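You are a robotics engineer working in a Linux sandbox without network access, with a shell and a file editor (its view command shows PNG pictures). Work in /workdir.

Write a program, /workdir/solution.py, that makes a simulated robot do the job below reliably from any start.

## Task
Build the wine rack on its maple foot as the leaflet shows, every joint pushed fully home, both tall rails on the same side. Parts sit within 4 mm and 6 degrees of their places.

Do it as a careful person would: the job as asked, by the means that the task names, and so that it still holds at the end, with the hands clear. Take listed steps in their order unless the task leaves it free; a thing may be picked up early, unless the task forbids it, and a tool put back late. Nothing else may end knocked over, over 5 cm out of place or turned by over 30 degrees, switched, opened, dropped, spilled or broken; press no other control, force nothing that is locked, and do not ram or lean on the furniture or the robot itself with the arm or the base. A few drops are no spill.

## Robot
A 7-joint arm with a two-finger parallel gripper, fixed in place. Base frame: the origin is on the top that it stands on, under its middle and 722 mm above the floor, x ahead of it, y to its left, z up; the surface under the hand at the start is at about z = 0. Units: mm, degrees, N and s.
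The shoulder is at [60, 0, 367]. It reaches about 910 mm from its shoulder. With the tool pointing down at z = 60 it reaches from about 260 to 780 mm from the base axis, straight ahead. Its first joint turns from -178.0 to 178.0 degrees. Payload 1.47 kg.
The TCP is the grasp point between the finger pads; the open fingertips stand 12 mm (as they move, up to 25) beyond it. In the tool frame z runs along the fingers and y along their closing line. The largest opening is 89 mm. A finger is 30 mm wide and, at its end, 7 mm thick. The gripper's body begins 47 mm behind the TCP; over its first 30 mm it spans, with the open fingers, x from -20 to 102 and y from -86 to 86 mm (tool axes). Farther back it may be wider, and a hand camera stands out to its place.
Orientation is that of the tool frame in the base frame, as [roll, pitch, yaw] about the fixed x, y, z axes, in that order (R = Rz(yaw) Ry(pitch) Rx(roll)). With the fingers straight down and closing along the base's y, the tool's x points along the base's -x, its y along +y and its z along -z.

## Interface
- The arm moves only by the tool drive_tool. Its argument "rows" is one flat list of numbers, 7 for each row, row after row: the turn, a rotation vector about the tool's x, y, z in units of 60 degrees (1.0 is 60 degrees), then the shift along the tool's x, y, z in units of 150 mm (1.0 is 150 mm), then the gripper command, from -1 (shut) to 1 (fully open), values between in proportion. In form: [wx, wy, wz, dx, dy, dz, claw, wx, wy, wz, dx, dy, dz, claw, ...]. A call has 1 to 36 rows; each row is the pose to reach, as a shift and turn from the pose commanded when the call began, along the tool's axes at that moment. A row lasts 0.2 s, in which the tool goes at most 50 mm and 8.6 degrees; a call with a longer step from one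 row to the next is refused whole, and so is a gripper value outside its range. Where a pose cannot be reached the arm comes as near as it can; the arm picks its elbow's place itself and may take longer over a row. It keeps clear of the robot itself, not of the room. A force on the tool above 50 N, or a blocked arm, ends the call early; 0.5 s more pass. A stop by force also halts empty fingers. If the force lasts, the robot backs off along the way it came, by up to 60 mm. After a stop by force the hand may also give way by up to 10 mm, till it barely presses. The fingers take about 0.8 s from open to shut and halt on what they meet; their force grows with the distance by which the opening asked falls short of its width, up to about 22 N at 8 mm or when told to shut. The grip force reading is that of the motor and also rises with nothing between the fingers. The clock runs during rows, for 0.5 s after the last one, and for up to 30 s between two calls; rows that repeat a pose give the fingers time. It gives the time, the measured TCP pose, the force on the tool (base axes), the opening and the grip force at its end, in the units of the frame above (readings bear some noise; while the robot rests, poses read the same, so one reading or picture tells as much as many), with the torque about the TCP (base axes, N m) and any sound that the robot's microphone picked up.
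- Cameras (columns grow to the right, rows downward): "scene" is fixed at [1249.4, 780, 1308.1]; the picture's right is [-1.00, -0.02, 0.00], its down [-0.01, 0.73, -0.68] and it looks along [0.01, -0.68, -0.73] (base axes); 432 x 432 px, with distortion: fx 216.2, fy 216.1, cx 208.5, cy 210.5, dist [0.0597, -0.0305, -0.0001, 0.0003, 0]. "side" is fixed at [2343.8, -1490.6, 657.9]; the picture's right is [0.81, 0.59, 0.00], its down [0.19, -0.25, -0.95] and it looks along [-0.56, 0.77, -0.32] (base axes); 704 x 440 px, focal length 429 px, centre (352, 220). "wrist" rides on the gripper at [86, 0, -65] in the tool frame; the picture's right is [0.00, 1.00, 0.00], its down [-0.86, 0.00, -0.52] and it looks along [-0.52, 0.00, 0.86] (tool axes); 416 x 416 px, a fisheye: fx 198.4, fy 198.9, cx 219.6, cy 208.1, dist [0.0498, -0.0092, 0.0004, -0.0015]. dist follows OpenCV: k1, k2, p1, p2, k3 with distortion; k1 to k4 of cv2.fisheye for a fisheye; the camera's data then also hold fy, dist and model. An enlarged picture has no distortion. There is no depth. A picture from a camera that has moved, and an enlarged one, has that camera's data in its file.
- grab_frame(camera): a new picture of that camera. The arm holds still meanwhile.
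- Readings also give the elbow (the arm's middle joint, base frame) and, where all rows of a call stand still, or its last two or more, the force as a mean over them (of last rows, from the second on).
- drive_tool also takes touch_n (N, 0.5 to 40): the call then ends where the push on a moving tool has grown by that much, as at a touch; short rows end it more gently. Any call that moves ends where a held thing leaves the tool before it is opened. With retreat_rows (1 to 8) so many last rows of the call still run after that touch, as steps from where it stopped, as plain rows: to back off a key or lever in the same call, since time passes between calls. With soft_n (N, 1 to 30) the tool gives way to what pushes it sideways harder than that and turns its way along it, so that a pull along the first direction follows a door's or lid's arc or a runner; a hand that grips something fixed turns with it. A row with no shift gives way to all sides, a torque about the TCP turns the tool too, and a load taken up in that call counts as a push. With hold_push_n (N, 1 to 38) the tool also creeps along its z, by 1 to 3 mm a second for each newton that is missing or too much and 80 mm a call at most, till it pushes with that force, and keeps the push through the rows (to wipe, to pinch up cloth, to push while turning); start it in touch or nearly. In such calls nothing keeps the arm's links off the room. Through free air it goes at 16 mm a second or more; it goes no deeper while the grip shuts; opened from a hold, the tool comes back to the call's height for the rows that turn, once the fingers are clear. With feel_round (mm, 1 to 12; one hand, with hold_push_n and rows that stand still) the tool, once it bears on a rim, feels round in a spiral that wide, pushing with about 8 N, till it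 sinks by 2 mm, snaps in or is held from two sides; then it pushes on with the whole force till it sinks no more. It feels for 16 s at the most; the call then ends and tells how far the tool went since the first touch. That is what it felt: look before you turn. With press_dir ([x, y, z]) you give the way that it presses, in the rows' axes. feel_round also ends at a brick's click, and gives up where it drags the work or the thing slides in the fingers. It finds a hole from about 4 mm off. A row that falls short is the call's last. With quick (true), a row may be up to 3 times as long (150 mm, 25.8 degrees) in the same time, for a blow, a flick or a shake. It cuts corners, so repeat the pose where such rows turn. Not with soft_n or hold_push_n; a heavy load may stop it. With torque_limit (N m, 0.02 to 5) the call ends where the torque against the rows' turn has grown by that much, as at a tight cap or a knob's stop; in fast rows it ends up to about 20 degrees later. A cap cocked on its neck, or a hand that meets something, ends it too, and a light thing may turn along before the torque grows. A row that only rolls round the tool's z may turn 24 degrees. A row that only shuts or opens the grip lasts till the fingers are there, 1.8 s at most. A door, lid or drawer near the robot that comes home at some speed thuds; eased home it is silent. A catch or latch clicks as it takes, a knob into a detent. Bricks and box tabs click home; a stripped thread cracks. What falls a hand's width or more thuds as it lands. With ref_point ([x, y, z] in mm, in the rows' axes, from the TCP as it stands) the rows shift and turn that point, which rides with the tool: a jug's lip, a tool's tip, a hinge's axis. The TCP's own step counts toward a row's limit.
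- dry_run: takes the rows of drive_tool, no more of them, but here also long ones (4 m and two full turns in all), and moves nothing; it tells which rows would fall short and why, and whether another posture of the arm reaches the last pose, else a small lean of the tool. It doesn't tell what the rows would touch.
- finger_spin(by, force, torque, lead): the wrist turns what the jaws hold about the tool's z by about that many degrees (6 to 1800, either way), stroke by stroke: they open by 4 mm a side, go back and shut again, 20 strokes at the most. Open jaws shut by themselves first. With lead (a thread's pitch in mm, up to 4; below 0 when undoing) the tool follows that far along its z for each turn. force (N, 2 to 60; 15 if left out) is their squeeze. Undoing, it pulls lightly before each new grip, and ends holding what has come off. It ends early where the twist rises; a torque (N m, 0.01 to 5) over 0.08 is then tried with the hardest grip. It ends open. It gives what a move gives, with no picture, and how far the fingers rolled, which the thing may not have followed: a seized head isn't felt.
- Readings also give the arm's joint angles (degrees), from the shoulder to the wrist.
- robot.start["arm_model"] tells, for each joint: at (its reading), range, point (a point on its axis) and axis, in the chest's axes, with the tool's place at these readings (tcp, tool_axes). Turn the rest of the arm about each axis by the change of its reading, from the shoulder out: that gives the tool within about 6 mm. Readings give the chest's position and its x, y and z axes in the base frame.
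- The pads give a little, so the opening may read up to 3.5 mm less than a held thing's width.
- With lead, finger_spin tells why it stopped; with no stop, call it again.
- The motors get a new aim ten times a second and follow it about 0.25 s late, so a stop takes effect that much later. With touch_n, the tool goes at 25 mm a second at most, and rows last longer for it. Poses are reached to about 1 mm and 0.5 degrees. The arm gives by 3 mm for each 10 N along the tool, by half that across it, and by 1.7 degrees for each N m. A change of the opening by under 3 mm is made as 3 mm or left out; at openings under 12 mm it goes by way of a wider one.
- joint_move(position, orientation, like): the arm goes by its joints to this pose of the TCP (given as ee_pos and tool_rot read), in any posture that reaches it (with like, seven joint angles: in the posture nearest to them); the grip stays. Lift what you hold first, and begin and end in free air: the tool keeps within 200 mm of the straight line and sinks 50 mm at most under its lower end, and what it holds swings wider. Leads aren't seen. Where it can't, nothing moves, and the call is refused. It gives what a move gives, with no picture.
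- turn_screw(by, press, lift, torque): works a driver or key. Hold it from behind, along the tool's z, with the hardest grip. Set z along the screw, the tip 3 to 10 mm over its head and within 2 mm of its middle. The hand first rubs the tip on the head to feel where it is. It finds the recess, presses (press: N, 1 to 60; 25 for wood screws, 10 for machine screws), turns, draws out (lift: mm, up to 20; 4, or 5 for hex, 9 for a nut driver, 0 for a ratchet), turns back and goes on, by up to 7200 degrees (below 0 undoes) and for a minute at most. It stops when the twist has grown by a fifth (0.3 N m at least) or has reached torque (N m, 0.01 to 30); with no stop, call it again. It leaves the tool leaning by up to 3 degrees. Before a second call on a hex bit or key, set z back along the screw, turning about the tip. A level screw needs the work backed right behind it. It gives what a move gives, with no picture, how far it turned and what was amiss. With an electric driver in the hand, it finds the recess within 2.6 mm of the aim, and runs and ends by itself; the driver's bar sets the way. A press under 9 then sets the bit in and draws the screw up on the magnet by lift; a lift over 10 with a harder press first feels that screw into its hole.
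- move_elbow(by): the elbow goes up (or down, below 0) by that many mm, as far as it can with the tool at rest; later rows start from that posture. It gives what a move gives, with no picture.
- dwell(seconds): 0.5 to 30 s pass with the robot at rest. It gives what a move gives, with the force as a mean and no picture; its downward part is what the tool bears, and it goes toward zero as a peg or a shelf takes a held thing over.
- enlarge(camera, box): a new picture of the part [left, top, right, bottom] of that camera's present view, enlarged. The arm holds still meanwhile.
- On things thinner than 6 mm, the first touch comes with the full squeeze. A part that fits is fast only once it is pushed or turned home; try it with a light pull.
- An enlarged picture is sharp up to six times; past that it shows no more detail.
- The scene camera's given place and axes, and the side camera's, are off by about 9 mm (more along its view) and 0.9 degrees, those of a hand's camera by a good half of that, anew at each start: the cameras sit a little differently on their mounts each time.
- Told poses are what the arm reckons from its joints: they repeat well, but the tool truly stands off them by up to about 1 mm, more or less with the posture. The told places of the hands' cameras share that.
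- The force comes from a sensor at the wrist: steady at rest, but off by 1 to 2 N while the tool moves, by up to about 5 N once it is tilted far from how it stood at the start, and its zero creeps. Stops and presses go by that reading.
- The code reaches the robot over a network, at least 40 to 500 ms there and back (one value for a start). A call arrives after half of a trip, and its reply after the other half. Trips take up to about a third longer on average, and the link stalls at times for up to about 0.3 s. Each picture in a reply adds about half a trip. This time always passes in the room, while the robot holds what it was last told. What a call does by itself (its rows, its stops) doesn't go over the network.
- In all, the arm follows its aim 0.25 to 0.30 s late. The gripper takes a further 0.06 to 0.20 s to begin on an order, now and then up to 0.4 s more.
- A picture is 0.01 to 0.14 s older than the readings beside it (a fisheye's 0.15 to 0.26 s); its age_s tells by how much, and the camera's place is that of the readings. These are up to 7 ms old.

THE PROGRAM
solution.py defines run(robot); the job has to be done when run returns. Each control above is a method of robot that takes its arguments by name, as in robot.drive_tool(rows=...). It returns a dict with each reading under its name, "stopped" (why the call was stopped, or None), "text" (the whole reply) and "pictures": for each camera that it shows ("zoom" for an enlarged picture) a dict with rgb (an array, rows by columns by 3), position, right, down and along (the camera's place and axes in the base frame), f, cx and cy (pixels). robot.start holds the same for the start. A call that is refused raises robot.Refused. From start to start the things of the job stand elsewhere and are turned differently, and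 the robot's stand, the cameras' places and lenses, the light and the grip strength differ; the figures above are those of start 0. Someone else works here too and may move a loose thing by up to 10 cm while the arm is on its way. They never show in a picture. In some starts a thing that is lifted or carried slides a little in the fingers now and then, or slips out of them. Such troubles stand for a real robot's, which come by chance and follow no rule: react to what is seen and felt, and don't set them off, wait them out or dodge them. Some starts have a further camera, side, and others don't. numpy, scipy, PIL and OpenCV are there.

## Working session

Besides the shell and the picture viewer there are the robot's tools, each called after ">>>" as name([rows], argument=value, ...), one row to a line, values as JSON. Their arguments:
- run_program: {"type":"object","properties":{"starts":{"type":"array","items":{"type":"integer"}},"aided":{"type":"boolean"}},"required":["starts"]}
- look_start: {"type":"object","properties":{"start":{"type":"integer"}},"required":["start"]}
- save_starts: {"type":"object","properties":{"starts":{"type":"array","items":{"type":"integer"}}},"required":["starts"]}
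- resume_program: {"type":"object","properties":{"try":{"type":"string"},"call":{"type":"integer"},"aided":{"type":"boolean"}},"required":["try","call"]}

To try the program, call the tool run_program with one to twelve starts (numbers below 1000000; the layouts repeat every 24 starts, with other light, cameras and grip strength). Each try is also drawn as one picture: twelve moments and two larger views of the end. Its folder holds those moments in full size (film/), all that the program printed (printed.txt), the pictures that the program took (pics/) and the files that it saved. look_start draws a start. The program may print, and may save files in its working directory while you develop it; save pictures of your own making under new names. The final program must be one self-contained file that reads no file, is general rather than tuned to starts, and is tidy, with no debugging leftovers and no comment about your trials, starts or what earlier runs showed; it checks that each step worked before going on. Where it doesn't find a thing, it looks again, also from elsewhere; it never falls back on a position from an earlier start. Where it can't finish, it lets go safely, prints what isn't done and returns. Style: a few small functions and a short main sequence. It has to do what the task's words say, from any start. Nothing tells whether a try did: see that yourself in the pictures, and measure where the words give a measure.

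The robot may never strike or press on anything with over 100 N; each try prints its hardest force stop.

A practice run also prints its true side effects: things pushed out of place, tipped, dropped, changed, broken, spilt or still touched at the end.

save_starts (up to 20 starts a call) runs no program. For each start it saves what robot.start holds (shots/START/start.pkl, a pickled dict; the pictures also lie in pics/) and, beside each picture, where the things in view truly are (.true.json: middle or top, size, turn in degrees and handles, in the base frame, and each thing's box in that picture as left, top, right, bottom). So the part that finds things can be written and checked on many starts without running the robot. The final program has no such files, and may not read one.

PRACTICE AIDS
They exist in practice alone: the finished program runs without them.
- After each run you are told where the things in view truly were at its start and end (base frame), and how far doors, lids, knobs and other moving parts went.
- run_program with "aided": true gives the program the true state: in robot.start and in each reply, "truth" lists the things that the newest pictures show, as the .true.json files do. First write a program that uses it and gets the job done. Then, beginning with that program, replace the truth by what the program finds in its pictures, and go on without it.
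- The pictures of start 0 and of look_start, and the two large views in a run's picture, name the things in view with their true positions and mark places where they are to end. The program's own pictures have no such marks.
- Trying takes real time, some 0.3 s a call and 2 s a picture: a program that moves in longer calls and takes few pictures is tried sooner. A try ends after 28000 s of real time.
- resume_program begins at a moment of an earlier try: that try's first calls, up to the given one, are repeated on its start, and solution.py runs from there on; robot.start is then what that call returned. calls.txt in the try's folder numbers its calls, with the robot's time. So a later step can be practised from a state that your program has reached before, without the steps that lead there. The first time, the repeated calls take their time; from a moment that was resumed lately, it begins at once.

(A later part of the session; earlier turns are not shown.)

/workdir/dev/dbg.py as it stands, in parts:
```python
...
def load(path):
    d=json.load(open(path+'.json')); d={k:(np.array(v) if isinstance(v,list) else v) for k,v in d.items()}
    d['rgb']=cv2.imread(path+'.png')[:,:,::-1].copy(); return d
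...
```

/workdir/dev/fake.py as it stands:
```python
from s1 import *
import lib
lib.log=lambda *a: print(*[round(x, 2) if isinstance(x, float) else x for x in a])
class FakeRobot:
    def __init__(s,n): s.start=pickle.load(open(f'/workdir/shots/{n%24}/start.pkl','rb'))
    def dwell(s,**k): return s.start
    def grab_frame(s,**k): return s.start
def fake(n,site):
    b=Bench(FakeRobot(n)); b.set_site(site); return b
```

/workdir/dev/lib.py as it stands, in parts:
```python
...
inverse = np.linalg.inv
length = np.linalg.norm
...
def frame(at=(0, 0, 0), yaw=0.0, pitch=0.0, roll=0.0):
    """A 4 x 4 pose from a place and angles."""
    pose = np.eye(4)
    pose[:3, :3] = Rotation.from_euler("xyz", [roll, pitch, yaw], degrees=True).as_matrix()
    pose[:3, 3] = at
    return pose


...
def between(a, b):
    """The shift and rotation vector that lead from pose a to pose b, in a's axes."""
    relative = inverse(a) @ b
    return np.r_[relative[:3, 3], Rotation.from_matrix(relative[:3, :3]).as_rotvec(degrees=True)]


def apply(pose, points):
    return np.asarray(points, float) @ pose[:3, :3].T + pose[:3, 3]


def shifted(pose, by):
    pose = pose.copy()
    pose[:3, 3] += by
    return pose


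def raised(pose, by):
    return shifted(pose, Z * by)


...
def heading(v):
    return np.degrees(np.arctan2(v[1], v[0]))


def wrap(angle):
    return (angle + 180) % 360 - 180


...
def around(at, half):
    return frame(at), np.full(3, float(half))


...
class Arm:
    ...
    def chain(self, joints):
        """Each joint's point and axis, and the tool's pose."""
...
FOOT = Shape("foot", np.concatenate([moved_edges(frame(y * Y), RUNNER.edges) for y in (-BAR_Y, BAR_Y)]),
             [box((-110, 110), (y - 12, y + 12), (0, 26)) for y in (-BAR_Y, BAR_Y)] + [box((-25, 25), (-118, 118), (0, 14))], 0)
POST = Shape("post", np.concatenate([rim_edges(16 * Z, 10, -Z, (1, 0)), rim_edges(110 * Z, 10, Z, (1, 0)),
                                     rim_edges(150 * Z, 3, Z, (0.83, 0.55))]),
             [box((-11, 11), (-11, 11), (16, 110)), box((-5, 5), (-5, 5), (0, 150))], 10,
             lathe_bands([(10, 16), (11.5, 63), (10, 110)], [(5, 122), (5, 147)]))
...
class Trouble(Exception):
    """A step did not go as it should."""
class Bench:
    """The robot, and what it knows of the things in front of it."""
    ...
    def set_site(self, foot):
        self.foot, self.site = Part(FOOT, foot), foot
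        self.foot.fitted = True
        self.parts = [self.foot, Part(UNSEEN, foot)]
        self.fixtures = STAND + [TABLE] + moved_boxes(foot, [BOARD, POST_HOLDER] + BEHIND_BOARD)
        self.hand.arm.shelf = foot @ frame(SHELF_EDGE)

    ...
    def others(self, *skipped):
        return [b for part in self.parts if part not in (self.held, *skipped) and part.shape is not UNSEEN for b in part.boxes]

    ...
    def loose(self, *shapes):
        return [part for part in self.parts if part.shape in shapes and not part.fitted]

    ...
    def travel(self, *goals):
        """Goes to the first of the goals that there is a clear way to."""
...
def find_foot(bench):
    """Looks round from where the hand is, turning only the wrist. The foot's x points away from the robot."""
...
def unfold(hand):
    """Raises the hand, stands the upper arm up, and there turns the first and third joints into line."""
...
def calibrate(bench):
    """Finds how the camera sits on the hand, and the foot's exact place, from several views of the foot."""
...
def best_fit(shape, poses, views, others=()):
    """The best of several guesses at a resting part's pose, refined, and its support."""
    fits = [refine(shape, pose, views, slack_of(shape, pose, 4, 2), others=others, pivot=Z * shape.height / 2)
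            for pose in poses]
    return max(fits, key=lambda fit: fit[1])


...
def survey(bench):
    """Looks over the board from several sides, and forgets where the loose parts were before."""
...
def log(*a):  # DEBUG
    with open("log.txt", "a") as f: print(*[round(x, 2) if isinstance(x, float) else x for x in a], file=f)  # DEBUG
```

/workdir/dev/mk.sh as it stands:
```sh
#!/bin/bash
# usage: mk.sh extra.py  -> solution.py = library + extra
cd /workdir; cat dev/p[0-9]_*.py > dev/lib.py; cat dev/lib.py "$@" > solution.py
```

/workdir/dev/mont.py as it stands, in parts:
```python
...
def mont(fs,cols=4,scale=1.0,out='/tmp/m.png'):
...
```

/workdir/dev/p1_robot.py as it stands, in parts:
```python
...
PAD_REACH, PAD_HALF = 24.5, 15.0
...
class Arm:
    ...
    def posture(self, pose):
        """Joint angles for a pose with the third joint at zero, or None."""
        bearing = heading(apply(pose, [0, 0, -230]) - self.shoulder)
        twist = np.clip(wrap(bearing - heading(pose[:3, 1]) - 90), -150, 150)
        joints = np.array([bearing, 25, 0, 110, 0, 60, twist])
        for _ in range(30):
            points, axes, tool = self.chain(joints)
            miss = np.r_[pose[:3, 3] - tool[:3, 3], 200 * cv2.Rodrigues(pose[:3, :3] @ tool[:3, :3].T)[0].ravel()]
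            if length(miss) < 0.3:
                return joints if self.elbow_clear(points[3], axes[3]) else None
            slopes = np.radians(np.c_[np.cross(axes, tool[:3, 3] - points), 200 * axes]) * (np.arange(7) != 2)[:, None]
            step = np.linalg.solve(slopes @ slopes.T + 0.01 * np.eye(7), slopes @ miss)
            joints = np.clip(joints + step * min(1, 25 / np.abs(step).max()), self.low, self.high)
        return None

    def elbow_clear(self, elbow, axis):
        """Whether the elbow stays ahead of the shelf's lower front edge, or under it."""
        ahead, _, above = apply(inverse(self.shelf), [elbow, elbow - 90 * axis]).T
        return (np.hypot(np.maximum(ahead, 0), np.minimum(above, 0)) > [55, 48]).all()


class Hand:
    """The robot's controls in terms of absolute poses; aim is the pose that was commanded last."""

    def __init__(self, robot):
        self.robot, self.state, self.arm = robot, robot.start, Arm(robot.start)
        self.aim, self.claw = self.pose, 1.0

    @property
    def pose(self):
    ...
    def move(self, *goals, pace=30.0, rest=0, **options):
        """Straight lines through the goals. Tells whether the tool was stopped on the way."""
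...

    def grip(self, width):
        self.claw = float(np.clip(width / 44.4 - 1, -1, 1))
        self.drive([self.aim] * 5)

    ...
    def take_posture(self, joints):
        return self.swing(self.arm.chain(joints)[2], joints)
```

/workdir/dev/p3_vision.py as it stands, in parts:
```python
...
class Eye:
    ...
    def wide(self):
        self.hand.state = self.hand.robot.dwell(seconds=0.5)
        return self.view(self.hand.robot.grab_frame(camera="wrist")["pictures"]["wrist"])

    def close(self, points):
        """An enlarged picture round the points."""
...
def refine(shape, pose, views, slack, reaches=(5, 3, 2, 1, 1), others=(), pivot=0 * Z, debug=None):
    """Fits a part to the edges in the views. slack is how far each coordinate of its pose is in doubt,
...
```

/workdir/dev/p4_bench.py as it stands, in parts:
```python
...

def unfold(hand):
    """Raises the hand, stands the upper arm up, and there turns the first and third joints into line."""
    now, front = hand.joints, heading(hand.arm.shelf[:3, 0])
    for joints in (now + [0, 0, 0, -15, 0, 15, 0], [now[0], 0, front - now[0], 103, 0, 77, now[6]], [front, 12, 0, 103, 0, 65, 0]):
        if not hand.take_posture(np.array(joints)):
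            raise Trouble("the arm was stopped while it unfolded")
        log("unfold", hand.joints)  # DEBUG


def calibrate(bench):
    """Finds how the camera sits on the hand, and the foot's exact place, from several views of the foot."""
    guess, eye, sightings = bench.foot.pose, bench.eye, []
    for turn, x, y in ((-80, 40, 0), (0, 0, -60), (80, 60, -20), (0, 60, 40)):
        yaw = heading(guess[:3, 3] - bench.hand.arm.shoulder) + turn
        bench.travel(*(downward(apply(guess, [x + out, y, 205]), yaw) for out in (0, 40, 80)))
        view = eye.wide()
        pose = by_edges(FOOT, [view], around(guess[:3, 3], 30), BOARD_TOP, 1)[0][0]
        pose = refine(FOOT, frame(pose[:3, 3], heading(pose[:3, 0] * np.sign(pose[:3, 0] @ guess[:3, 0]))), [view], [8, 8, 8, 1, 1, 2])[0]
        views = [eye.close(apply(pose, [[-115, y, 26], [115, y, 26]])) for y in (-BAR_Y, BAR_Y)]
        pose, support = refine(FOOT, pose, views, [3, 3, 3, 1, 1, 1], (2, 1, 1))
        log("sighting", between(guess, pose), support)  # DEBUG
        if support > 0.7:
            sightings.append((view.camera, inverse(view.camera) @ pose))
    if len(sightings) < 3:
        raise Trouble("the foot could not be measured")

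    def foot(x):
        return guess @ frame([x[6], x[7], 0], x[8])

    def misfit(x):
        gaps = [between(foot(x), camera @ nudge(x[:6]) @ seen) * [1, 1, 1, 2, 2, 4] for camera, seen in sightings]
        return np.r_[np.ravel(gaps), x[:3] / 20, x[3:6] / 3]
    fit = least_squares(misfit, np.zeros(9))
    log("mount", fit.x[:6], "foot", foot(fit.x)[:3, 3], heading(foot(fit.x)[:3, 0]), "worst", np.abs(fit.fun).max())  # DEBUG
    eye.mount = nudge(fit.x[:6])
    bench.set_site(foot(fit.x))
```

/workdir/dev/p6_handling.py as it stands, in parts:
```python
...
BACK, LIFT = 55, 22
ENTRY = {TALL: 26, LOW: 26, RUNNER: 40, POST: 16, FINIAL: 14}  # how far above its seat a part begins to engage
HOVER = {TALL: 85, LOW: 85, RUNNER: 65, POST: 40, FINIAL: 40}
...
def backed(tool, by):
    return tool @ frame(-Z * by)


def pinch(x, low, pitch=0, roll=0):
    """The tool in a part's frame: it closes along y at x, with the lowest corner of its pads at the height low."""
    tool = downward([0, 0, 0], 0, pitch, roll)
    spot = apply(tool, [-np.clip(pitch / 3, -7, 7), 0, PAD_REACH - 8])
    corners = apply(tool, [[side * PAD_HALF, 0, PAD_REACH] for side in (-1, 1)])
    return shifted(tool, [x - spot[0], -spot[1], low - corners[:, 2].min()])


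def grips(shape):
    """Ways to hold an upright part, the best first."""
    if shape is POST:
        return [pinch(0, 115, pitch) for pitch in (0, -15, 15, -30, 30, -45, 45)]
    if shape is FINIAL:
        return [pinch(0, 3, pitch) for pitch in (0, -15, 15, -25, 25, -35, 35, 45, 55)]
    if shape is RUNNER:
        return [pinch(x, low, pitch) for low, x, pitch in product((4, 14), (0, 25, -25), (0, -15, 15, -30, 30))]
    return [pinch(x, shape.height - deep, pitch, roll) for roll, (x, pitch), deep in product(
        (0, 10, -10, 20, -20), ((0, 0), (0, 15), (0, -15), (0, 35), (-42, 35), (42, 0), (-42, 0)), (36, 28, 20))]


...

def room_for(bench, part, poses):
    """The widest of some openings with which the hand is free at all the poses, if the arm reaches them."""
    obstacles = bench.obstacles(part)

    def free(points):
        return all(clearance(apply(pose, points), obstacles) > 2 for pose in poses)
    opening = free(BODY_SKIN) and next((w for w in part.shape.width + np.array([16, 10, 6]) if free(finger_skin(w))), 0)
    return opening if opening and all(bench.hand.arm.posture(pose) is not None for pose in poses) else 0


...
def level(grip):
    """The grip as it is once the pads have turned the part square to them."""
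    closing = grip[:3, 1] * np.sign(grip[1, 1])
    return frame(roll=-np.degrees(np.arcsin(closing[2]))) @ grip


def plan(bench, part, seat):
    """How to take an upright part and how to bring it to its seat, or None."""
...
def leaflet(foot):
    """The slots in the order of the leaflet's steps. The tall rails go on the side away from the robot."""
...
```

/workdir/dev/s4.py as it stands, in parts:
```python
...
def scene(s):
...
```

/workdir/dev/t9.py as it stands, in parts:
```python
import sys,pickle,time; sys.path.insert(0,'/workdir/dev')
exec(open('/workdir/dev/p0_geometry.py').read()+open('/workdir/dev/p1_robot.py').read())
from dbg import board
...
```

```bash
cd /workdir; python3 - <<'E'
s=open('/workdir/dev/p6_handling.py').read()
s=s.replace('''        return [pinch(0, 3, pitch) for pitch in (0, -15, 15, -25, 25, -35, 35, 45, 55)]''','''        return [pinch(x, low, pitch) for (x, low), pitch in product(
            ((0, 3), (6, 3), (-6, 3), (0, 14.5)), (0, -15, 15, -25, 25, -35, 35, 45, 55))]''')
s=s.replace('''    return [pinch(x, shape.height - deep, pitch, roll) for roll, (x, pitch), deep in product(
        (0, 10, -10, 20, -20), ((0, 0), (0, 15), (0, -15), (0, 35), (-42, 35), (42, 0), (-42, 0)), (36, 28, 20))]''','''    leans = product((0, 10, -10, 20, -20), (36, 28), ((0, 0), (0, 15), (0, -15), (0, 35), (-42, 35)))
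    crests = product((0, 10, -10), (20, 14), ((42, 0), (-42, 0)))
    return [pinch(x, shape.height - deep, pitch, roll) for roll, deep, (x, pitch) in [*leans, *crests]]''')
s=s.replace('''def room_for(bench, part, poses):
    """The widest of some openings with which the hand is free at all the poses, if the arm reaches them."""
    obstacles = bench.obstacles(part)
''','''def room_for(bench, part, poses):
    """The widest of some openings with which the hand is free at all the poses, if the arm reaches them."""
    obstacles = bench.obstacles(part)
''')
open('/workdir/dev/p6_handling.py','w').write(s)
E
cat > dev/p7_work.py <<'E'
# ---------------------------------------------------------------- taking a part and fitting it

def features(part):
    """Groups of points that enlarged pictures of a part should take in."""
    if part.shape.bands is not None:
        return [apply(part.pose, part.shape.skin)]
    skin_points = part.shape.skin
    along = skin_points[:, int(part.shape is FOOT)]
    return [apply(part.pose, skin_points[side * along > 0.55 * along.max()]) for side in (-1, 1)]


def look_at(bench, groups):
    bench.hand.rest()
    return [bench.eye.close(points) for points in groups]


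def inspect(bench, part):
    """Measures a loose part from where the hand is."""
    views = look_at(bench, features(part))
    pose, support = best_fit(part.shape, [part.pose], views, bench.others(part))
    log("inspect", part.shape.name, between(part.pose, pose), support)  # DEBUG
    if support < 0.6:
        raise Trouble(f"a {part.shape.name} is not where it was")
    part.pose = pose


def take(bench, part, grip, tool, opening):
    hand, on_part = bench.hand, inverse(part.pose) @ tool
    hand.grip(opening)
    bench.travel(backed(tool, BACK))
    inspect(bench, part)
    tool = part.pose @ on_part
    hand.move(backed(tool, BACK - 10))
    if hand.move(tool, touch_n=6):
        raise Trouble(f"the fingers met something on their way to a {part.shape.name}")
    log("at grip", between(tool, hand.pose), hand.force)  # DEBUG
    hand.grip(0)
    log("gripped", hand.width, hand.state["finger_force"], hand.force)  # DEBUG
    bench.held, bench.in_hand = part, inverse(level(grip))
    hand.move(raised(tool, LIFT), backed(raised(tool, LIFT), BACK), pace=15)
    log("lifted", hand.width, hand.force, hand.state["stopped"])  # DEBUG
    if not -4 < hand.width - part.shape.width < 3:
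        raise Trouble(f"a {part.shape.name} is not in the fingers")


def measure(bench, slot):
    """Measures the held part and what it is to sit on, in the same pictures."""
    hand, part = bench.hand, bench.held
    part.pose = hand.pose @ bench.in_hand
    supports = list({anchor.part: None for anchor, _ in slot.anchors})
    spots = [apply(anchor.part.pose, point + around(0 * Z, 0)[1] + np.array([[-45, -45, 26], [45, 45, 26], [45, -45, 26], [-45, 45, 26]])) for anchor, point in slot.anchors]
    views = look_at(bench, features(part) + (features(bench.foot) if supports == [bench.foot] and part.shape is not POST else spots))
    pivot = apply(inverse(bench.in_hand), [0, 0, PAD_REACH - 10])
    pose, support = refine(part.shape, part.pose, views, [2, 0.3, 2, 0.2, 2, 0.3 * (part.shape.bands is None)], pivot=pivot)
    log("in hand", between(part.pose, pose), support)  # DEBUG
    if support < 0.5:
        raise Trouble(f"a {part.shape.name} does not sit in the fingers as it should")
    part.pose, bench.in_hand = pose, inverse(hand.pose) @ pose
    for below in supports:
        slack = [1.5, 1.5, 0.7, 0.1, 0.1, 0.5 * (below.shape.bands is None)]
        pose, support = refine(below.shape, below.pose, views, slack, (3, 2, 1, 1), bench.others(below) + part.boxes)
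        log("support", below.shape.name, between(below.pose, pose), support)  # DEBUG
        if support > 0.6:
            below.pose = pose


def seat_of(bench, slot, tool):
    """The slot's seat, turned as the held part would be with the tool at this pose."""
    seat, carried = slot.seat, heading((tool @ bench.in_hand)[:3, 0])
    turn = wrap(carried - heading(seat[:3, 0]))
    return seat @ frame(yaw=turn if slot.shape.bands is not None else 180 * round(turn / 180))


def insert(bench, slot, tool):
    hand, shape = bench.hand, slot.shape
    bench.travel(raised(tool, HOVER[shape]))
    measure(bench, slot)
    goal = seat_of(bench, slot, tool) @ inverse(bench.in_hand)
    log("correction", between(tool, goal))  # DEBUG
    for shift in ((0, 0), (1, 0), (-1, 0), (0, 1), (0, -1)):
        aim = shifted(goal, (goal @ bench.in_hand)[:3, :3] @ [*shift, 0])
        hand.move(raised(aim, ENTRY[shape] + 15), raised(aim, ENTRY[shape] + 4), pace=15)
        log("above", between(hand.aim, hand.pose), hand.force)  # DEBUG
        hand.move(raised(aim, -5), touch_n=5)
        gap = hand.pose[2, 3] - goal[2, 3]
        log("down", shift, gap, between(aim, hand.pose), hand.force, hand.state["moment"], hand.state["stopped"])  # DEBUG
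        if gap < 2:
            break
    else:
        raise Trouble(f"a {shape.name} does not go in")
    hand.move(raised(aim, -10), touch_n=10)
    log("pushed", hand.pose[2, 3] - goal[2, 3], hand.force)  # DEBUG
    hand.move(aim)


def release(bench, opening):
    hand, part = bench.hand, bench.held
    part.pose, bench.held = hand.pose @ bench.in_hand, None
    hand.grip(opening)
    hand.move(backed(hand.aim, BACK), pace=20)


def verify(bench, slot, part):
    seat = slot.seat
    guess = seat if part.shape.bands is None else frame(seat[:3, 3], heading(part.pose[:3, 0]))
    part.pose = guess
    views = look_at(bench, features(part))
    pose, support = refine(part.shape, guess, views, [1, 1, 3, 0.5, 1, 0.5 * (part.shape.bands is None)], others=bench.others(part))
    log("verify", between(guess, pose), support)  # DEBUG
    part.fitted, slot.part = True, part


def fit(bench, slot):
    start = apply(bench.site, [200, 0, 0])
    for part in sorted(bench.loose(slot.shape), key=lambda part: length(part.middle - start)):
        if way := part.upright and plan(bench, part, slot.seat):
            break
    else:
        raise Trouble(f"no {slot.shape.name} can be taken")
    grip, taking, (tool, opening) = way
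    log("=====", slot.shape.name, part.middle, between(frame(roll=180), grip), taking[1], opening, bench.hand.state["time"])  # DEBUG
    take(bench, part, grip, *taking)
    insert(bench, slot, tool)
    release(bench, opening)
    verify(bench, slot, part)


E
python3 - <<'E'
s=open('/workdir/dev/p1_robot.py').read()
s=s.replace('''    def grip(self, width):''','''    def rest(self):
        self.state = self.robot.dwell(seconds=0.5)

    def grip(self, width):''')
open('/workdir/dev/p1_robot.py','w').write(s)
s=open('/workdir/dev/p3_vision.py').read()
s=s.replace("self.hand.state = self.hand.robot.dwell(seconds=0.5)","self.hand.rest()")
open('/workdir/dev/p3_vision.py','w').write(s)
E
cat > dev/e6.py <<'E'
def run(robot):
    bench = Bench(robot)
    try:
        bench.set_site(find_foot(bench)); unfold(bench.hand); calibrate(bench); survey(bench)
        for slot in leaflet(bench.foot):
            fit(bench, slot)
    except Trouble as trouble:
        print("Not done:", trouble, bench.hand.state["text"][:200])
E
dev/mk.sh dev/e6.py; python3 dev/s4.py 8 2 4 7 14 9 9 | tr -d '\n'
```

```text
8   7.9   NONE low rail [(array([ 372., -670.,   35.]), np.True_), (array([ 375., -753.,   35.]), np.True_)]2   8.04   7.77   8.1   NONE finial [(array([305., -21.,  15.]), np.True_)]14   8.5   NONE finial [(array([ 201., -234.,   15.]), np.True_)]9   6.89   7.6
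```

>>> run_program(starts=[3])

```text
start 3: the program ran to its end; ended at 8 s after 6 calls; force stops 0; side effects: pressed on leaflet shelves with the arm or base; picture: runs/019_start3/film.png
truly, at the start (base frame, mm): tall notched rail middle [679.0, -148.0, 45.0], turned -135.0 degrees; low scalloped rail middle [718.0, -188.0, 35.0], turned -135.0 degrees; notched maple runner middle [588.0, 147.0, 25.0], turned -145.0 degrees; tall notched rail middle [758.0, -228.0, 45.0], turned -135.0 degrees; low scalloped rail middle [798.0, -267.0, 35.0], turned -135.0 degrees; notched maple runner middle [366.0, 164.0, 25.0], turned 135.0 degrees; turned walnut post middle [355.0, 324.0, 89.0], turned 135.0 degrees; red finial middle [474.0, 184.0, 27.0], turned 138.0 degrees; turned walnut post middle [305.0, 274.0, 89.0], turned 135.0 degrees; red finial middle [376.0, 369.0, 27.0], turned 160.0 degrees; turned walnut post middle [256.0, 225.0, 89.0], turned 135.0 degrees; red finial middle [269.0, 53.0, 27.0], turned 178.0 degrees; turned walnut post middle [206.0, 175.0, 89.0], turned 135.0 degrees; red finial middle [259.0, 155.0, 27.0], turned -8.0 degrees; maple rack foot middle [520.0, -32.0, 25.0], turned 135.0 degrees; wine rack parts board middle [541.0, -11.0, 15.0], turned 135.0 degrees
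truly, at the end (base frame, mm): tall notched rail middle [679.0, -148.0, 45.0], turned -135.0 degrees; low scalloped rail middle [718.0, -188.0, 35.0], turned -135.0 degrees; notched maple runner middle [588.0, 147.0, 25.0], turned -145.0 degrees; tall notched rail middle [758.0, -228.0, 45.0], turned -135.0 degrees; low scalloped rail middle [798.0, -267.0, 35.0], turned -135.0 degrees; notched maple runner middle [366.0, 164.0, 25.0], turned 135.0 degrees; turned walnut post middle [355.0, 324.0, 89.0], turned 135.0 degrees; red finial middle [474.0, 184.0, 27.0], turned 138.0 degrees; turned walnut post middle [305.0, 274.0, 89.0], turned 135.0 degrees; red finial middle [376.0, 369.0, 27.0], turned 160.0 degrees; turned walnut post middle [256.0, 225.0, 89.0], turned 135.0 degrees; red finial middle [269.0, 53.0, 27.0], turned 178.0 degrees; turned walnut post middle [206.0, 175.0, 89.0], turned 135.0 degrees; red finial middle [259.0, 155.0, 27.0], turned -8.0 degrees; maple rack foot middle [520.0, -32.0, 25.0], turned 135.0 degrees; wine rack parts board middle [541.0, -11.0, 15.0], turned 135.0 degrees
Not done: the arm was stopped while it unfolded time: 8.3
ee_pos: [474.3, 83.3, 426.4]
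tool_rot: [-178.8, 0.6, 173.0]
ft_force: [-0.3, -1.6, -0.2]
moment: [0.2, -0.03, -0.01]
grip_width: 88.8
finger_force: 0.0
joint angles: [95.3, -35.4, -62.6, 110
```

```bash
cd /workdir; cat runs/019_start3/calls.txt | cut -c1-400; cat runs/019_start3/log.txt; python3 - <<'E'
import pickle,numpy as np
for s in range(24):
    d=pickle.load(open(f'/workdir/shots/{s}/start.pkl','rb')); print(s,d['ee_pos'],d['tool_rot'][2],d['joint angles'],d['elbow'])
E
```

```text
1 1.1 s dwell
2 1.4 s grab_frame
3 2.8 s dwell
4 3.1 s grab_frame
5 6.2 s joint_move
6 8.3 s joint_move
foot 0 [519.56 -27.04  10.71] 0.66 0.99
unfold [  91.7  -36.4  -65.4  112.2  -34.2   88.2 -137.4]
0 [63.6, -386.2, 349.1] 179.9 [-140.8, -24.7, 44.9, 129.9, 18.4, 69.2, 74.7] [152.0, 27.2, 649.0]
1 [458.5, -63.0, 299.2] -179.9 [-97.1, -53.1, 70.8, 129.1, 50.1, 80.0, 130.9] [137.1, 216.0, 557.0]
2 [406.3, -230.2, 310.5] 179.7 [-47.8, -9.4, 13.5, 129.6, 2.6, 59.5, 144.5] [71.1, 5.9, 664.1]
3 [451.5, 100.4, 331.8] -179.9 [93.0, -38.1, -65.5, 127.1, -35.7, 74.3, -136.0] [116.2, -161.1, 610.9]
4 [461.3, 36.8, 291.1] 180.0 [84.4, -36.2, -70.1, 131.8, -37.1, 67.1, -145.1] [94.1, -163.0, 614.0]
5 [448.6, 290.2, 342.3] 180.0 [30.0, 2.3, 6.9, 111.7, -0.3, 66.0, -143.0] [111.9, 37.0, 657.8]
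6 [367.2, 171.8, 303.0] -179.9 [95.8, -42.6, -57.1, 139.7, -36.9, 71.2, -119.3] [122.0, -171.8, 602.0]
7 [302.5, 325.9, 302.8] 180.0 [71.4, -11.0, -17.3, 132.4, -3.8, 58.2, -123.5] [73.0, -12.1, 664.0]
8 [91.1, -501.7, 351.2] 179.8 [-17.6, 18.7, -77.3, 105.9, 19.6, 70.9, 79.3] [144.9, -80.9, 640.9]
9 [106.3, -513.4, 328.8] 180.0 [-19.0, 27.9, -77.9, 104.7, 28.9, 71.4, 74.7] [181.8, -95.9, 620.9]
10 [487.6, -218.3, 285.6] 179.9 [-31.2, 4.4, 4.2, 118.9, -0.4, 56.6, 153.4] [125.9, -35.1, 655.1]
11 [451.8, 284.2, 340.3] -180.0 [28.8, 2.3, 7.3, 112.0, -0.3, 65.7, -143.8] [113.1, 36.7, 658.0]
12 [401.0, -277.9, 301.9] 179.9 [-42.9, -4.0, 3.7, 125.8, 0.3, 58.3, 140.7] [85.1, -18.9, 662.8]
13 [465.2, -11.3, 298.5] 179.9 [-95.5, 48.0, 108.7, 129.3, -46.5, 76.2, -144.3] [89.9, -210.0, 575.1]
14 [263.0, -380.7, 291.6] -180.0 [-113.8, -7.7, 50.5, 128.4, 7.1, 56.8, 112.5] [100.0, -11.1, 662.0]
15 [352.8, 300.1, 270.6] -180.0 [41.8, -5.6, 3.9, 133.0, 0.4, 52.6, -134.6] [75.0, 18.0, 663.8]
16 [56.9, -508.9, 326.2] 179.9 [-33.8, 14.7, -61.8, 107.7, 14.1, 65.9, 79.4] [115.9, -93.0, 644.2]
17 [145.6, -384.8, 297.9] 179.9 [-118.0, -15.9, 38.4, 134.8, 11.6, 58.4, 93.2] [108.0, 21.0, 659.9]
18 [461.9, 24.6, 282.3] 179.9 [78.6, -29.3, -68.9, 133.3, -31.2, 62.0, -151.6] [83.1, -134.1, 631.9]
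19 [455.9, -80.2, 302.4] -180.0 [-100.1, -54.1, 70.4, 128.6, 50.6, 81.2, 128.0] [149.0, 215.0, 553.0]
20 [340.0, -324.0, 319.4] 179.9 [-98.8, -10.8, 47.3, 126.0, 9.0, 61.8, 123.7] [101.0, 14.0, 661.9]
21 [303.2, -261.0, 326.1] 179.9 [-101.2, -33.3, 46.9, 137.4, 25.4, 68.8, 110.8] [123.1, 121.0, 632.0]
22 [98.4, -524.8, 303.9] 180.0 [-53.8, 14.2, -35.0, 106.0, 9.1, 62.6, 87.8] [102.9, -109.2, 641.0]
23 [458.5, -64.8, 310.6] -179.9 [-97.2, -53.1, 69.4, 127.9, 49.2, 81.5, 131.0] [137.0, 215.1, 558.0]
```

View /workdir/runs/019_start3/film.png

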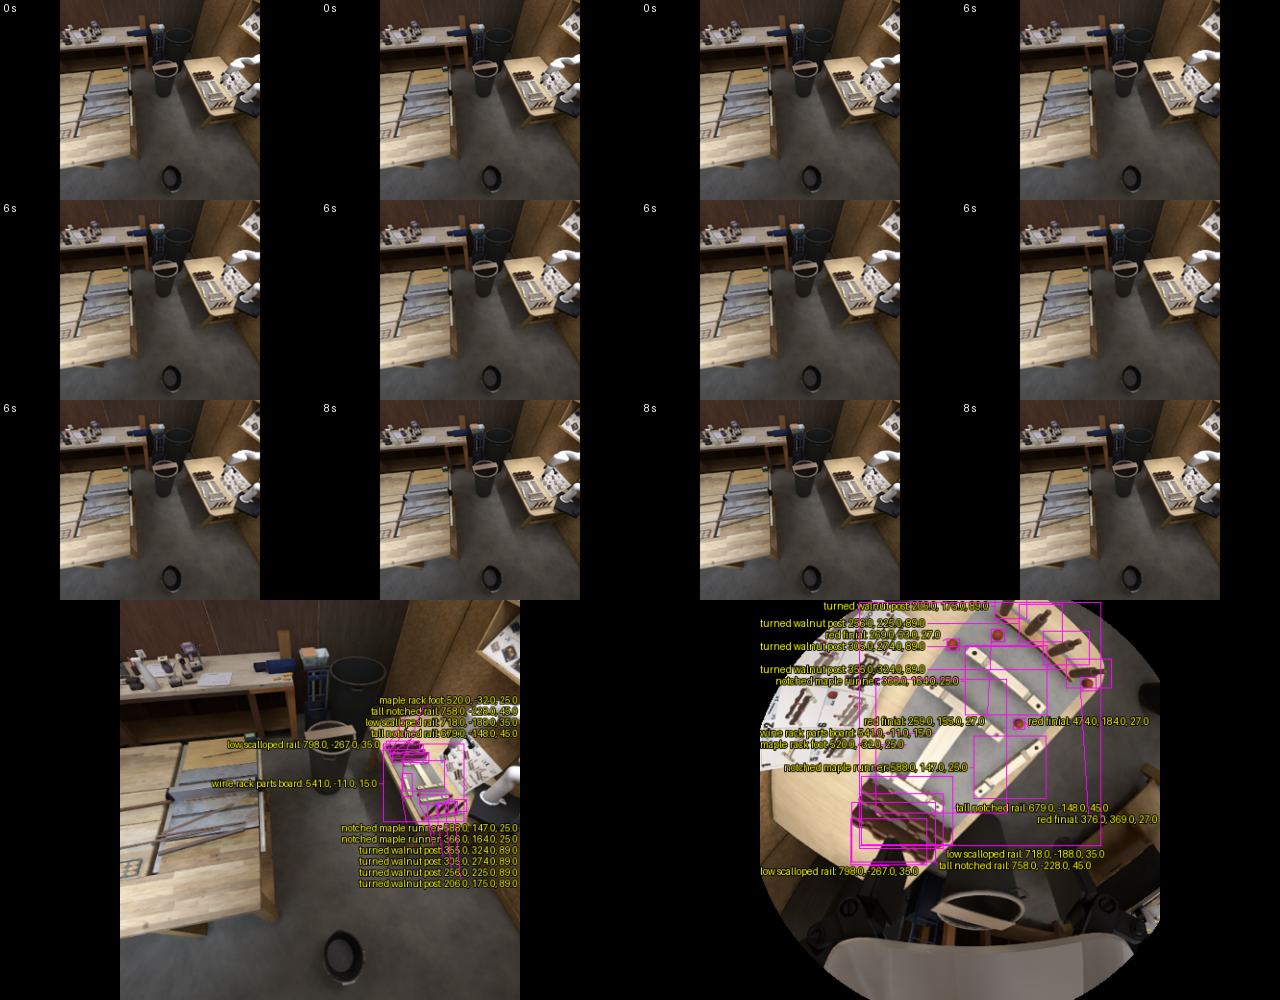

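```bash
cd /workdir; cat > dev/s5.py <<'E'
from s4 import *
b=scene(3); arm=b.hand.arm; S=inverse(b.site)
for j in ([93.0, -38.1, -65.5, 127.1, -35.7, 74.3, -136.0],[91.7,-36.4,-65.4,112.2,-34.2,88.2,-137.4],[95.3,-35.4,-62.6,110,-32,87,-137]):
    p,a,t=arm.chain(np.array(j)); print(apply(S,[p[1],p[3],p[3]-90*a[3],p[3]+90*a[3],p[4],t[:3,3]]).round()+[0,0,12])
E
python3 dev/s5.py; ls shots/3/pics shots/1/pics shots/6/pics shots/5/pics shots/7/pics shots/11/pics shots/15/pics | grep -c side; ls shots/*/pics/*side.png; ls runs/019_start3/film | head -20
```

```text
[[-302.  347.  367.]
 [-376.  194.  611.]
 [-391.  121.  561.]
 [-361.  267.  662.]
 [ -30.  143.  579.]
 [  46.  142.  332.]]
[[-302.  347.  367.]
 [-374.  201.  616.]
 [-392.  127.  567.]
 [-357.  275.  664.]
 [ -42.   94.  655.]
 [  21.   76.  405.]]
[[-302.  347.  367.]
 [-362.  202.  620.]
 [-372.  126.  574.]
 [-352.  279.  666.]
 [ -24.  125.  677.]
 [  57.  112.  432.]]
21
shots/0/pics/000_side.png
shots/1/pics/000_side.png
shots/10/pics/000_side.png
shots/11/pics/000_side.png
shots/12/pics/000_side.png
shots/13/pics/000_side.png
shots/14/pics/000_side.png
shots/15/pics/000_side.png
shots/16/pics/000_side.png
shots/17/pics/000_side.png
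shots/18/pics/000_side.png
shots/19/pics/000_side.png
shots/2/pics/000_side.png
shots/20/pics/000_side.png
shots/21/pics/000_side.png
shots/22/pics/000_side.png
shots/23/pics/000_side.png
shots/3/pics/000_side.png
shots/4/pics/000_side.png
shots/5/pics/000_side.png
shots/6/pics/000_side.png
shots/7/pics/000_side.png
shots/8/pics/000_side.png
shots/9/pics/000_side.png
00_0s.png
01_0s.png
02_0s.png
03_6s.png
04_6s.png
05_6s.png
06_6s.png
07_6s.png
08_6s.png
09_8s.png
10_8s.png
11_8s.png
```

```bash
cd /workdir; cat > /tmp/a.py <<'E'
import sys; sys.path.insert(0,'dev')
from s4 import *
import cam,inspect
print(inspect.getsource(cam)[:1500])
ims=[]
for s in (3,1,13):
  for c in ('side','scene'):
    d=dbg.load(f'shots/{s}/pics/000_{c}'); 
    R=np.array([d['right'],d['down'],d['along']]); l=R@(np.array([60,0,600])-d['position']); u=l[:2]/l[2]*d['f']+[d['cx'],d['cy']]
    h=int(450/l[2]*d['f']); im=cv2.getRectSubPix(np.ascontiguousarray(d['rgb'][:,:,::-1]),(2*h,2*h),tuple(map(float,u))); ims.append(im)
mont(ims,3,1.3)
E
python3 /tmp/a.py
```

```text
import numpy as np, cv2, json, pickle
def load(path):
    d=json.load(open(path+'.json')); d={k:(np.array(v) if isinstance(v,list) else v) for k,v in d.items()}
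    d['rgb']=cv2.imread(path+'.png')[:,:,::-1].copy(); return d
def axes(p): return np.array([p['right'],p['down'],p['along']],float)
def rays(p,uv):
    uv=np.array(uv,float).reshape(-1,1,2)
    K=np.array([[p['f'],0,p['cx']],[0,p.get('fy',p['f']),p['cy']],[0,0,1]])
    if p.get('model')=='fisheye': n=cv2.fisheye.undistortPoints(uv,K,np.array(p['dist']))
    elif 'dist' in p: n=cv2.undistortPoints(uv,K,np.array(p['dist']))
    else: n=(uv-[p['cx'],p['cy']])/p['f']
    n=np.c_[n.reshape(-1,2),np.ones(len(uv))]@axes(p)
    return n/np.linalg.norm(n,axis=1,keepdims=True)
def project(p,P):
    P=np.asarray(P,float); c=(P-p['position'])@axes(p).T
    if p.get('model')=='fisheye':
        r=np.hypot(c[...,0],c[...,1]); t=np.arctan2(r,c[...,2]); k=p['dist']; t2=t*t
        s=t*(1+t2*(k[0]+t2*(k[1]+t2*(k[2]+t2*k[3]))))/np.maximum(r,1e-9)
        x,y=c[...,0]*s,c[...,1]*s
    else:
        x,y=c[...,0]/c[...,2],c[...,1]/c[...,2]
        if 'dist' in p:
            k=p['dist']; r2=x*x+y*y; s=1+k[0]*r2+k[1]*r2**2+k[4]*r2**3
            x,y=x*s+2*k[2]*x*y+k[3]*(r2+2*x*x), y*s+k[2]*(r2+2*y*y)+2*k[3]*x*y
    return np.stack([p['f']*x+p['cx'],p.get('fy',p['f'])*y+p['cy']],-1)
def tri(obs):
    A=np.zeros((3,3));b=np.zeros(3)
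    for p,uv in obs:
        d=rays(p,uv)[0]; M=np.eye(3)-np.outer(d,d); A+=M; b+=M@p['position']
    return
```

View /tmp/m.png

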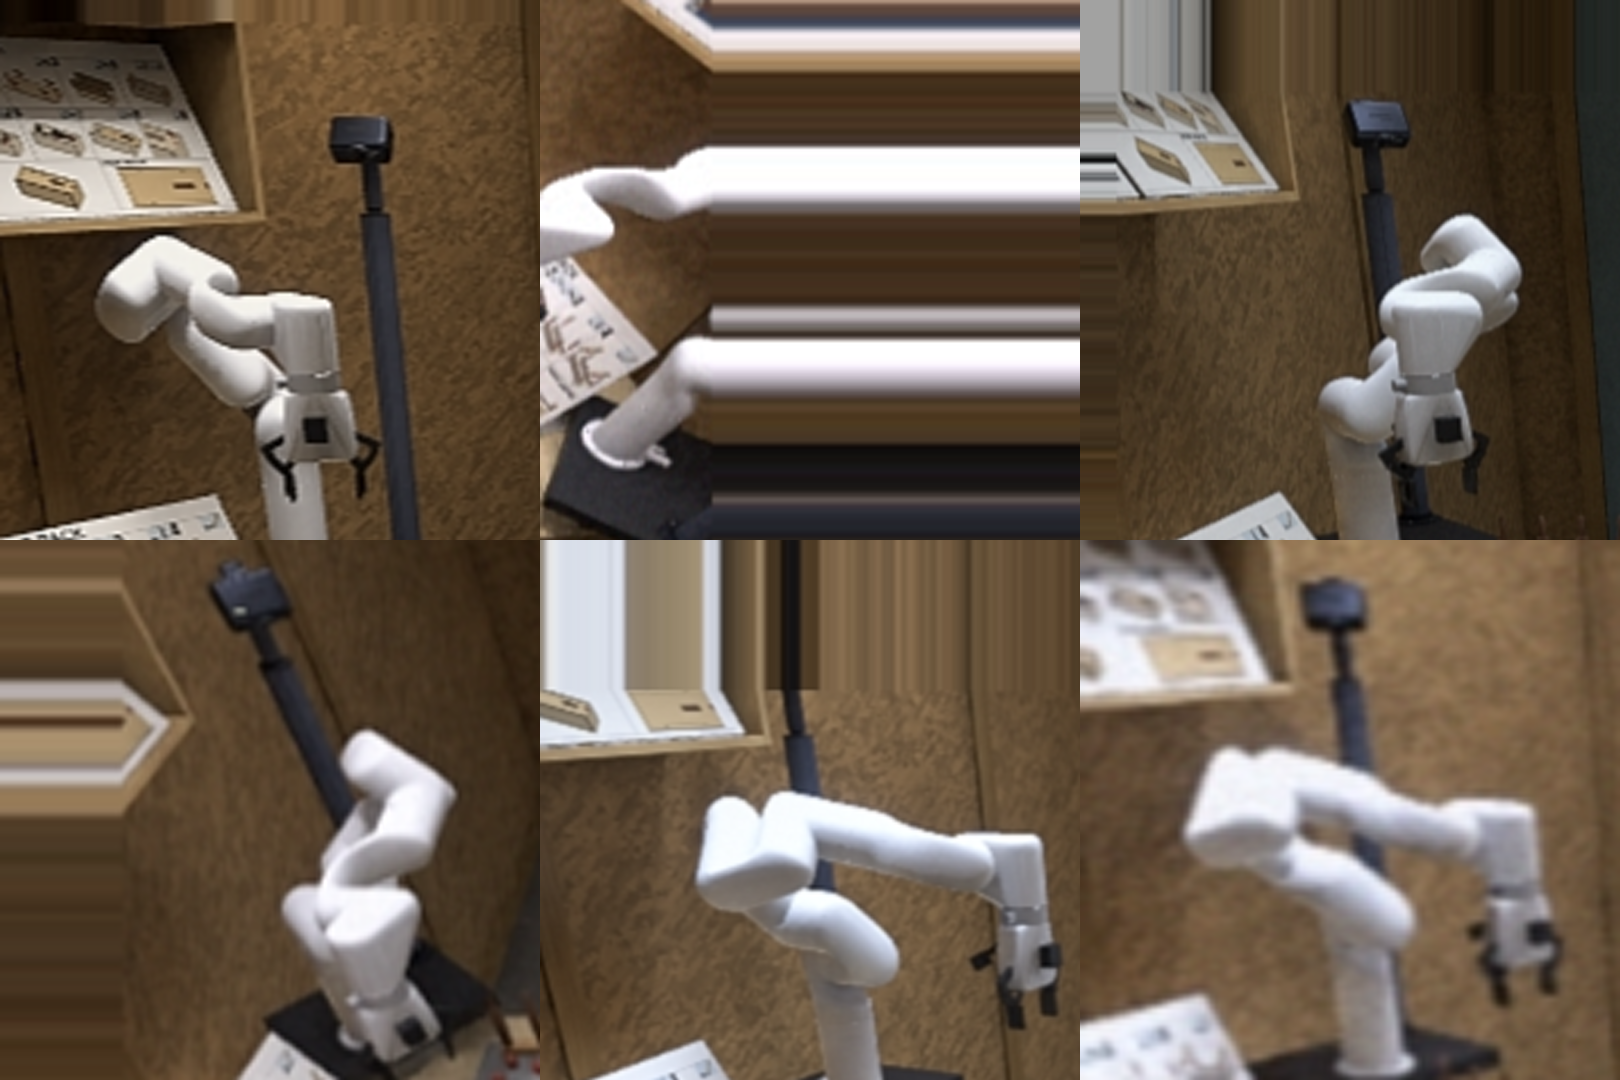

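```bash
cd /workdir; cat > dev/s5.py <<'E'
from s4 import *
def clear(arm,j):
    p,a,t=arm.chain(np.array(j)); root=p[4]+a[4]*((p[3]-p[4])@a[4]+40)
    ahead,_,above=apply(inverse(arm.shelf),[p[3],p[3]-90*a[3],p[3]+45*a[3],root]).T
    return np.hypot(np.maximum(ahead,0),np.minimum(above,0)),t[2,3]
def steps(arm,now):
    front=heading(arm.shelf[:3,0]); off=wrap(heading(arm.chain(now)[0][3]-arm.shoulder)-front)
    now=now+np.r_[np.clip(off,-35,35)-off,np.zeros(6)]
    return [now,now + [0, 0, 0, -15, 0, 15, 0], np.array([now[0], 0, front - now[0], 103, 0, 77, now[6]]), np.array([front, 12, 0, 103, 0, 65, 0])]
b=scene(3); print(clear(b.hand.arm,[95.3,-35.4,-62.6,110,-32,87,-137]))
for s in range(24):
    b=scene(s); arm=b.hand.arm; js=[b.hand.joints]+steps(arm,b.hand.joints); out=[]
    for a,c in zip(js,js[1:]):
        r=[clear(arm,a+(c-a)*u) for u in np.linspace(0,1,12)]; out.append((np.min([x[0] for x in r],0).round().astype(int).tolist(),int(min(x[1] for x in r))))
    print(s,round(js[1][0]),round(js[1][0]-js[0][0]),clear(arm,js[0])[0].round(),out)
E
python3 dev/s5.py
```

```text
(array([ 80.12, 126.41,  56.98,  18.08]), np.float64(431.69031863222614))
0 -141 0 [151.  62. 195. 149.] [([151, 62, 195, 149], 348), ([151, 62, 195, 149], 348), ([110, 60, 110, 156], 354), ([105, 106, 105, 153], 321)]
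1 -97 0 [279. 196. 322. 312.] [([279, 196, 322, 312], 299), ([279, 196, 322, 312], 299), ([94, 94, 94, 141], 287), ([89, 91, 88, 135], 321)]
2 -48 0 [ 71.  34.  94. 123.] [([71, 34, 94, 123], 310), ([71, 34, 94, 111], 310), ([71, 34, 94, 111], 401), ([110, 110, 110, 159], 321)]
3 174 81 [ 89. 139.  64.  42.] [([89, 139, 64, 42], 332), ([194, 279, 152, 230], 332), ([94, 94, 94, 142], 343), ([92, 90, 92, 138], 321)]
4 128 43 [120. 173.  94. 166.] [([120, 173, 94, 166], 291), ([205, 286, 165, 247], 291), ([110, 110, 110, 159], 326), ([107, 106, 108, 155], 321)]
5 30 0 [104.  93. 110. 163.] [([104, 93, 110, 163], 342), ([104, 93, 110, 147], 342), ([94, 93, 94, 141], 411), ([94, 94, 94, 141], 321)]
6 176 80 [ 98. 149.  73.  57.] [([98, 149, 73, 57], 302), ([207, 296, 163, 229], 302), ([94, 94, 94, 142], 309), ([91, 90, 92, 137], 321)]
7 123 52 [ 49.  63.  42. 108.] [([49, 63, 34, 85], 302), ([59, 132, 34, 79], 302), ([59, 94, 34, 79], 389), ([94, 94, 94, 142], 321)]
8 -9 9 [147.  58. 192. 148.] [([147, 58, 192, 148], 351), ([157, 68, 202, 169], 351), ([110, 68, 110, 159], 384), ([110, 110, 110, 159], 321)]
9 -16 3 [190. 100. 234. 195.] [([190, 100, 234, 195], 328), ([194, 105, 239, 204], 328), ([110, 97, 110, 159], 350), ([110, 110, 110, 159], 321)]
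10 -31 0 [124.  88. 143. 183.] [([124, 88, 143, 183], 285), ([124, 88, 143, 171], 285), ([110, 88, 110, 159], 374), ([110, 110, 110, 159], 321)]
11 29 0 [105.  92. 111. 163.] [([105, 92, 111, 163], 340), ([105, 92, 111, 147], 340), ([94, 92, 94, 142], 411), ([94, 94, 94, 142], 321)]
12 -41 2 [ 84.  41. 111. 134.] [([84, 41, 110, 134], 301), ([85, 43, 110, 125], 301), ([85, 43, 110, 125], 391), ([110, 110, 110, 159], 321)]
13 -49 47 [148. 214. 115. 175.] [([148, 214, 115, 175], 298), ([256, 340, 215, 298], 298), ([110, 110, 110, 159], 310), ([110, 110, 110, 159], 321)]
14 -114 0 [ 97.  30. 136. 127.] [([97, 30, 136, 127], 291), ([97, 30, 136, 123], 291), ([97, 30, 110, 123], 377), ([109, 109, 108, 157], 321)]
15 42 0 [ 67.  67.  67. 135.] [([67, 67, 67, 135], 270), ([67, 67, 67, 123], 270), ([67, 67, 67, 123], 358), ([94, 94, 94, 141], 321)]
16 -10 24 [120.  40. 164. 112.] [([120, 40, 164, 112], 326), ([150, 67, 192, 171], 326), ([110, 67, 110, 159], 390), ([110, 110, 110, 159], 321)]
17 -118 0 [106.  27. 149. 117.] [([106, 27, 149, 117], 297), ([106, 27, 149, 117], 297), ([106, 27, 110, 118], 363), ([108, 109, 108, 157], 321)]
18 124 45 [100. 142.  80. 153.] [([100, 142, 80, 153], 282), ([175, 254, 136, 218], 282), ([110, 110, 110, 159], 334), ([108, 107, 108, 156], 321)]
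19 -133 -33 [202. 127. 240. 239.] [([202, 127, 240, 239], 302), ([282, 200, 324, 322], 302), ([110, 110, 110, 159], 302), ([107, 108, 106, 154], 321)]
20 -99 0 [ 99.  33. 134. 141.] [([99, 33, 134, 141], 319), ([99, 33, 134, 133], 319), ([99, 33, 110, 133], 394), ([110, 110, 109, 159], 321)]
21 -129 -27 [132.  53. 172. 167.] [([132, 53, 172, 167], 326), ([176, 86, 221, 188], 326), ([110, 83, 110, 159], 337), ([107, 108, 107, 155], 321)]
22 -20 34 [110.  47. 152. 103.] [([110, 47, 152, 103], 304), ([158, 87, 194, 187], 304), ([110, 87, 110, 159], 390), ([110, 110, 110, 159], 321)]
23 -133 -35 [191. 116. 228. 225.] [([191, 116, 228, 225], 310), ([277, 195, 319, 316], 310), ([110, 110, 110, 159], 307), ([107, 108, 106, 155], 321)]
```

```bash
cd /workdir; python3 - <<'E'
s=open('/workdir/dev/p1_robot.py').read()
i=s.index('    def elbow_clear'); j=s.index('class Hand')
s=s[:i]+'''    def elbow_room(self, joints):
        """How far the elbow and the root of the forearm are ahead of the shelf's lower front edge, or under it."""
        points, axes, _ = self.chain(joints)
        root = points[4] + axes[4] * ((points[3] - points[4]) @ axes[4] + 40)
        ahead, _, above = apply(inverse(self.shelf), [points[3] - 90 * axes[3], points[3] + 45 * axes[3], root]).T
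        return np.hypot(np.maximum(ahead, 0), np.minimum(above, 0)).min()


'''+s[j:]
s=s.replace("self.elbow_clear(points[3], axes[3])","self.elbow_room(joints) > 50")
open('/workdir/dev/p1_robot.py','w').write(s)
s=open('/workdir/dev/p4_bench.py').read()
i=s.index('def unfold'); j=s.index('def calibrate')
s=s[:i]+'''def unfolding(arm, now):
    """Postures that turn the elbow out from under the shelf, stand the upper arm up and bring the joints into line."""
    front = heading(arm.shelf[:3, 0])

    def postures(turn):
        first = np.clip(now[0] + turn, front - 165, 165)
        return np.array([now, [first, *now[1:]], [first, *now[1:]] + np.array([0, 0, 0, -15, 0, 15, 0]),
                         [first, 0, front - first, 103, 0, 77, now[6]], [front, 12, 0, 103, 0, 65, 0]])

    def room(path):
        return sum(min(arm.elbow_room(joints), 65) for a, b in zip(path, path[1:]) for joints in np.linspace(a, b, 8))
    return max(map(postures, (0, 15, -15, 30, -30, 45, 60, 75)), key=room)[1:]


def unfold(hand):
    for joints in unfolding(hand.arm, hand.joints):
        if np.abs(joints - hand.joints).max() > 1 and not hand.take_posture(joints):
            raise Trouble("the arm was stopped while it unfolded")
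        log("unfold", joints, hand.joints)  # DEBUG


'''+s[j:]
open('/workdir/dev/p4_bench.py','w').write(s)
E
dev/mk.sh dev/e6.py
cat > dev/s5.py <<'E'
from s4 import *
for s in range(24):
    b=scene(s); arm=b.hand.arm; js=[b.hand.joints]+list(unfolding(arm,b.hand.joints))
    print(s,round(js[1][0]),round(js[1][0]-js[0][0]),round(arm.elbow_room(js[0])),[round(min(arm.elbow_room(j) for j in np.linspace(a,c,12))) for a,c in zip(js,js[1:])])
E
python3 dev/s5.py
```

```text
0 -156 -15 62 [62, 72, 61, 103]
1 -97 0 196 [196, 196, 94, 88]
2 -3 45 34 [34, 59, 59, 110]
3 165 72 42 [42, 139, 94, 92]
4 84 0 94 [94, 94, 92, 110]
5 30 0 93 [93, 93, 93, 94]
6 141 45 57 [57, 99, 88, 94]
7 56 -15 42 [42, 46, 46, 94]
8 27 45 58 [58, 107, 107, 110]
9 -19 0 100 [100, 100, 93, 110]
10 -31 0 88 [88, 88, 88, 110]
11 29 0 92 [92, 92, 92, 94]
12 17 60 41 [41, 74, 74, 110]
13 -96 0 115 [115, 115, 95, 110]
14 -39 75 30 [30, 75, 75, 110]
15 42 0 67 [67, 67, 67, 94]
16 41 75 40 [40, 130, 110, 110]
17 -43 75 27 [26, 42, 42, 110]
18 79 0 80 [80, 80, 80, 110]
19 -100 0 127 [127, 127, 106, 110]
20 -39 60 33 [33, 69, 69, 110]
21 -131 -30 53 [53, 89, 85, 106]
22 21 75 47 [47, 154, 110, 110]
23 -97 0 116 [116, 116, 101, 110]
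```

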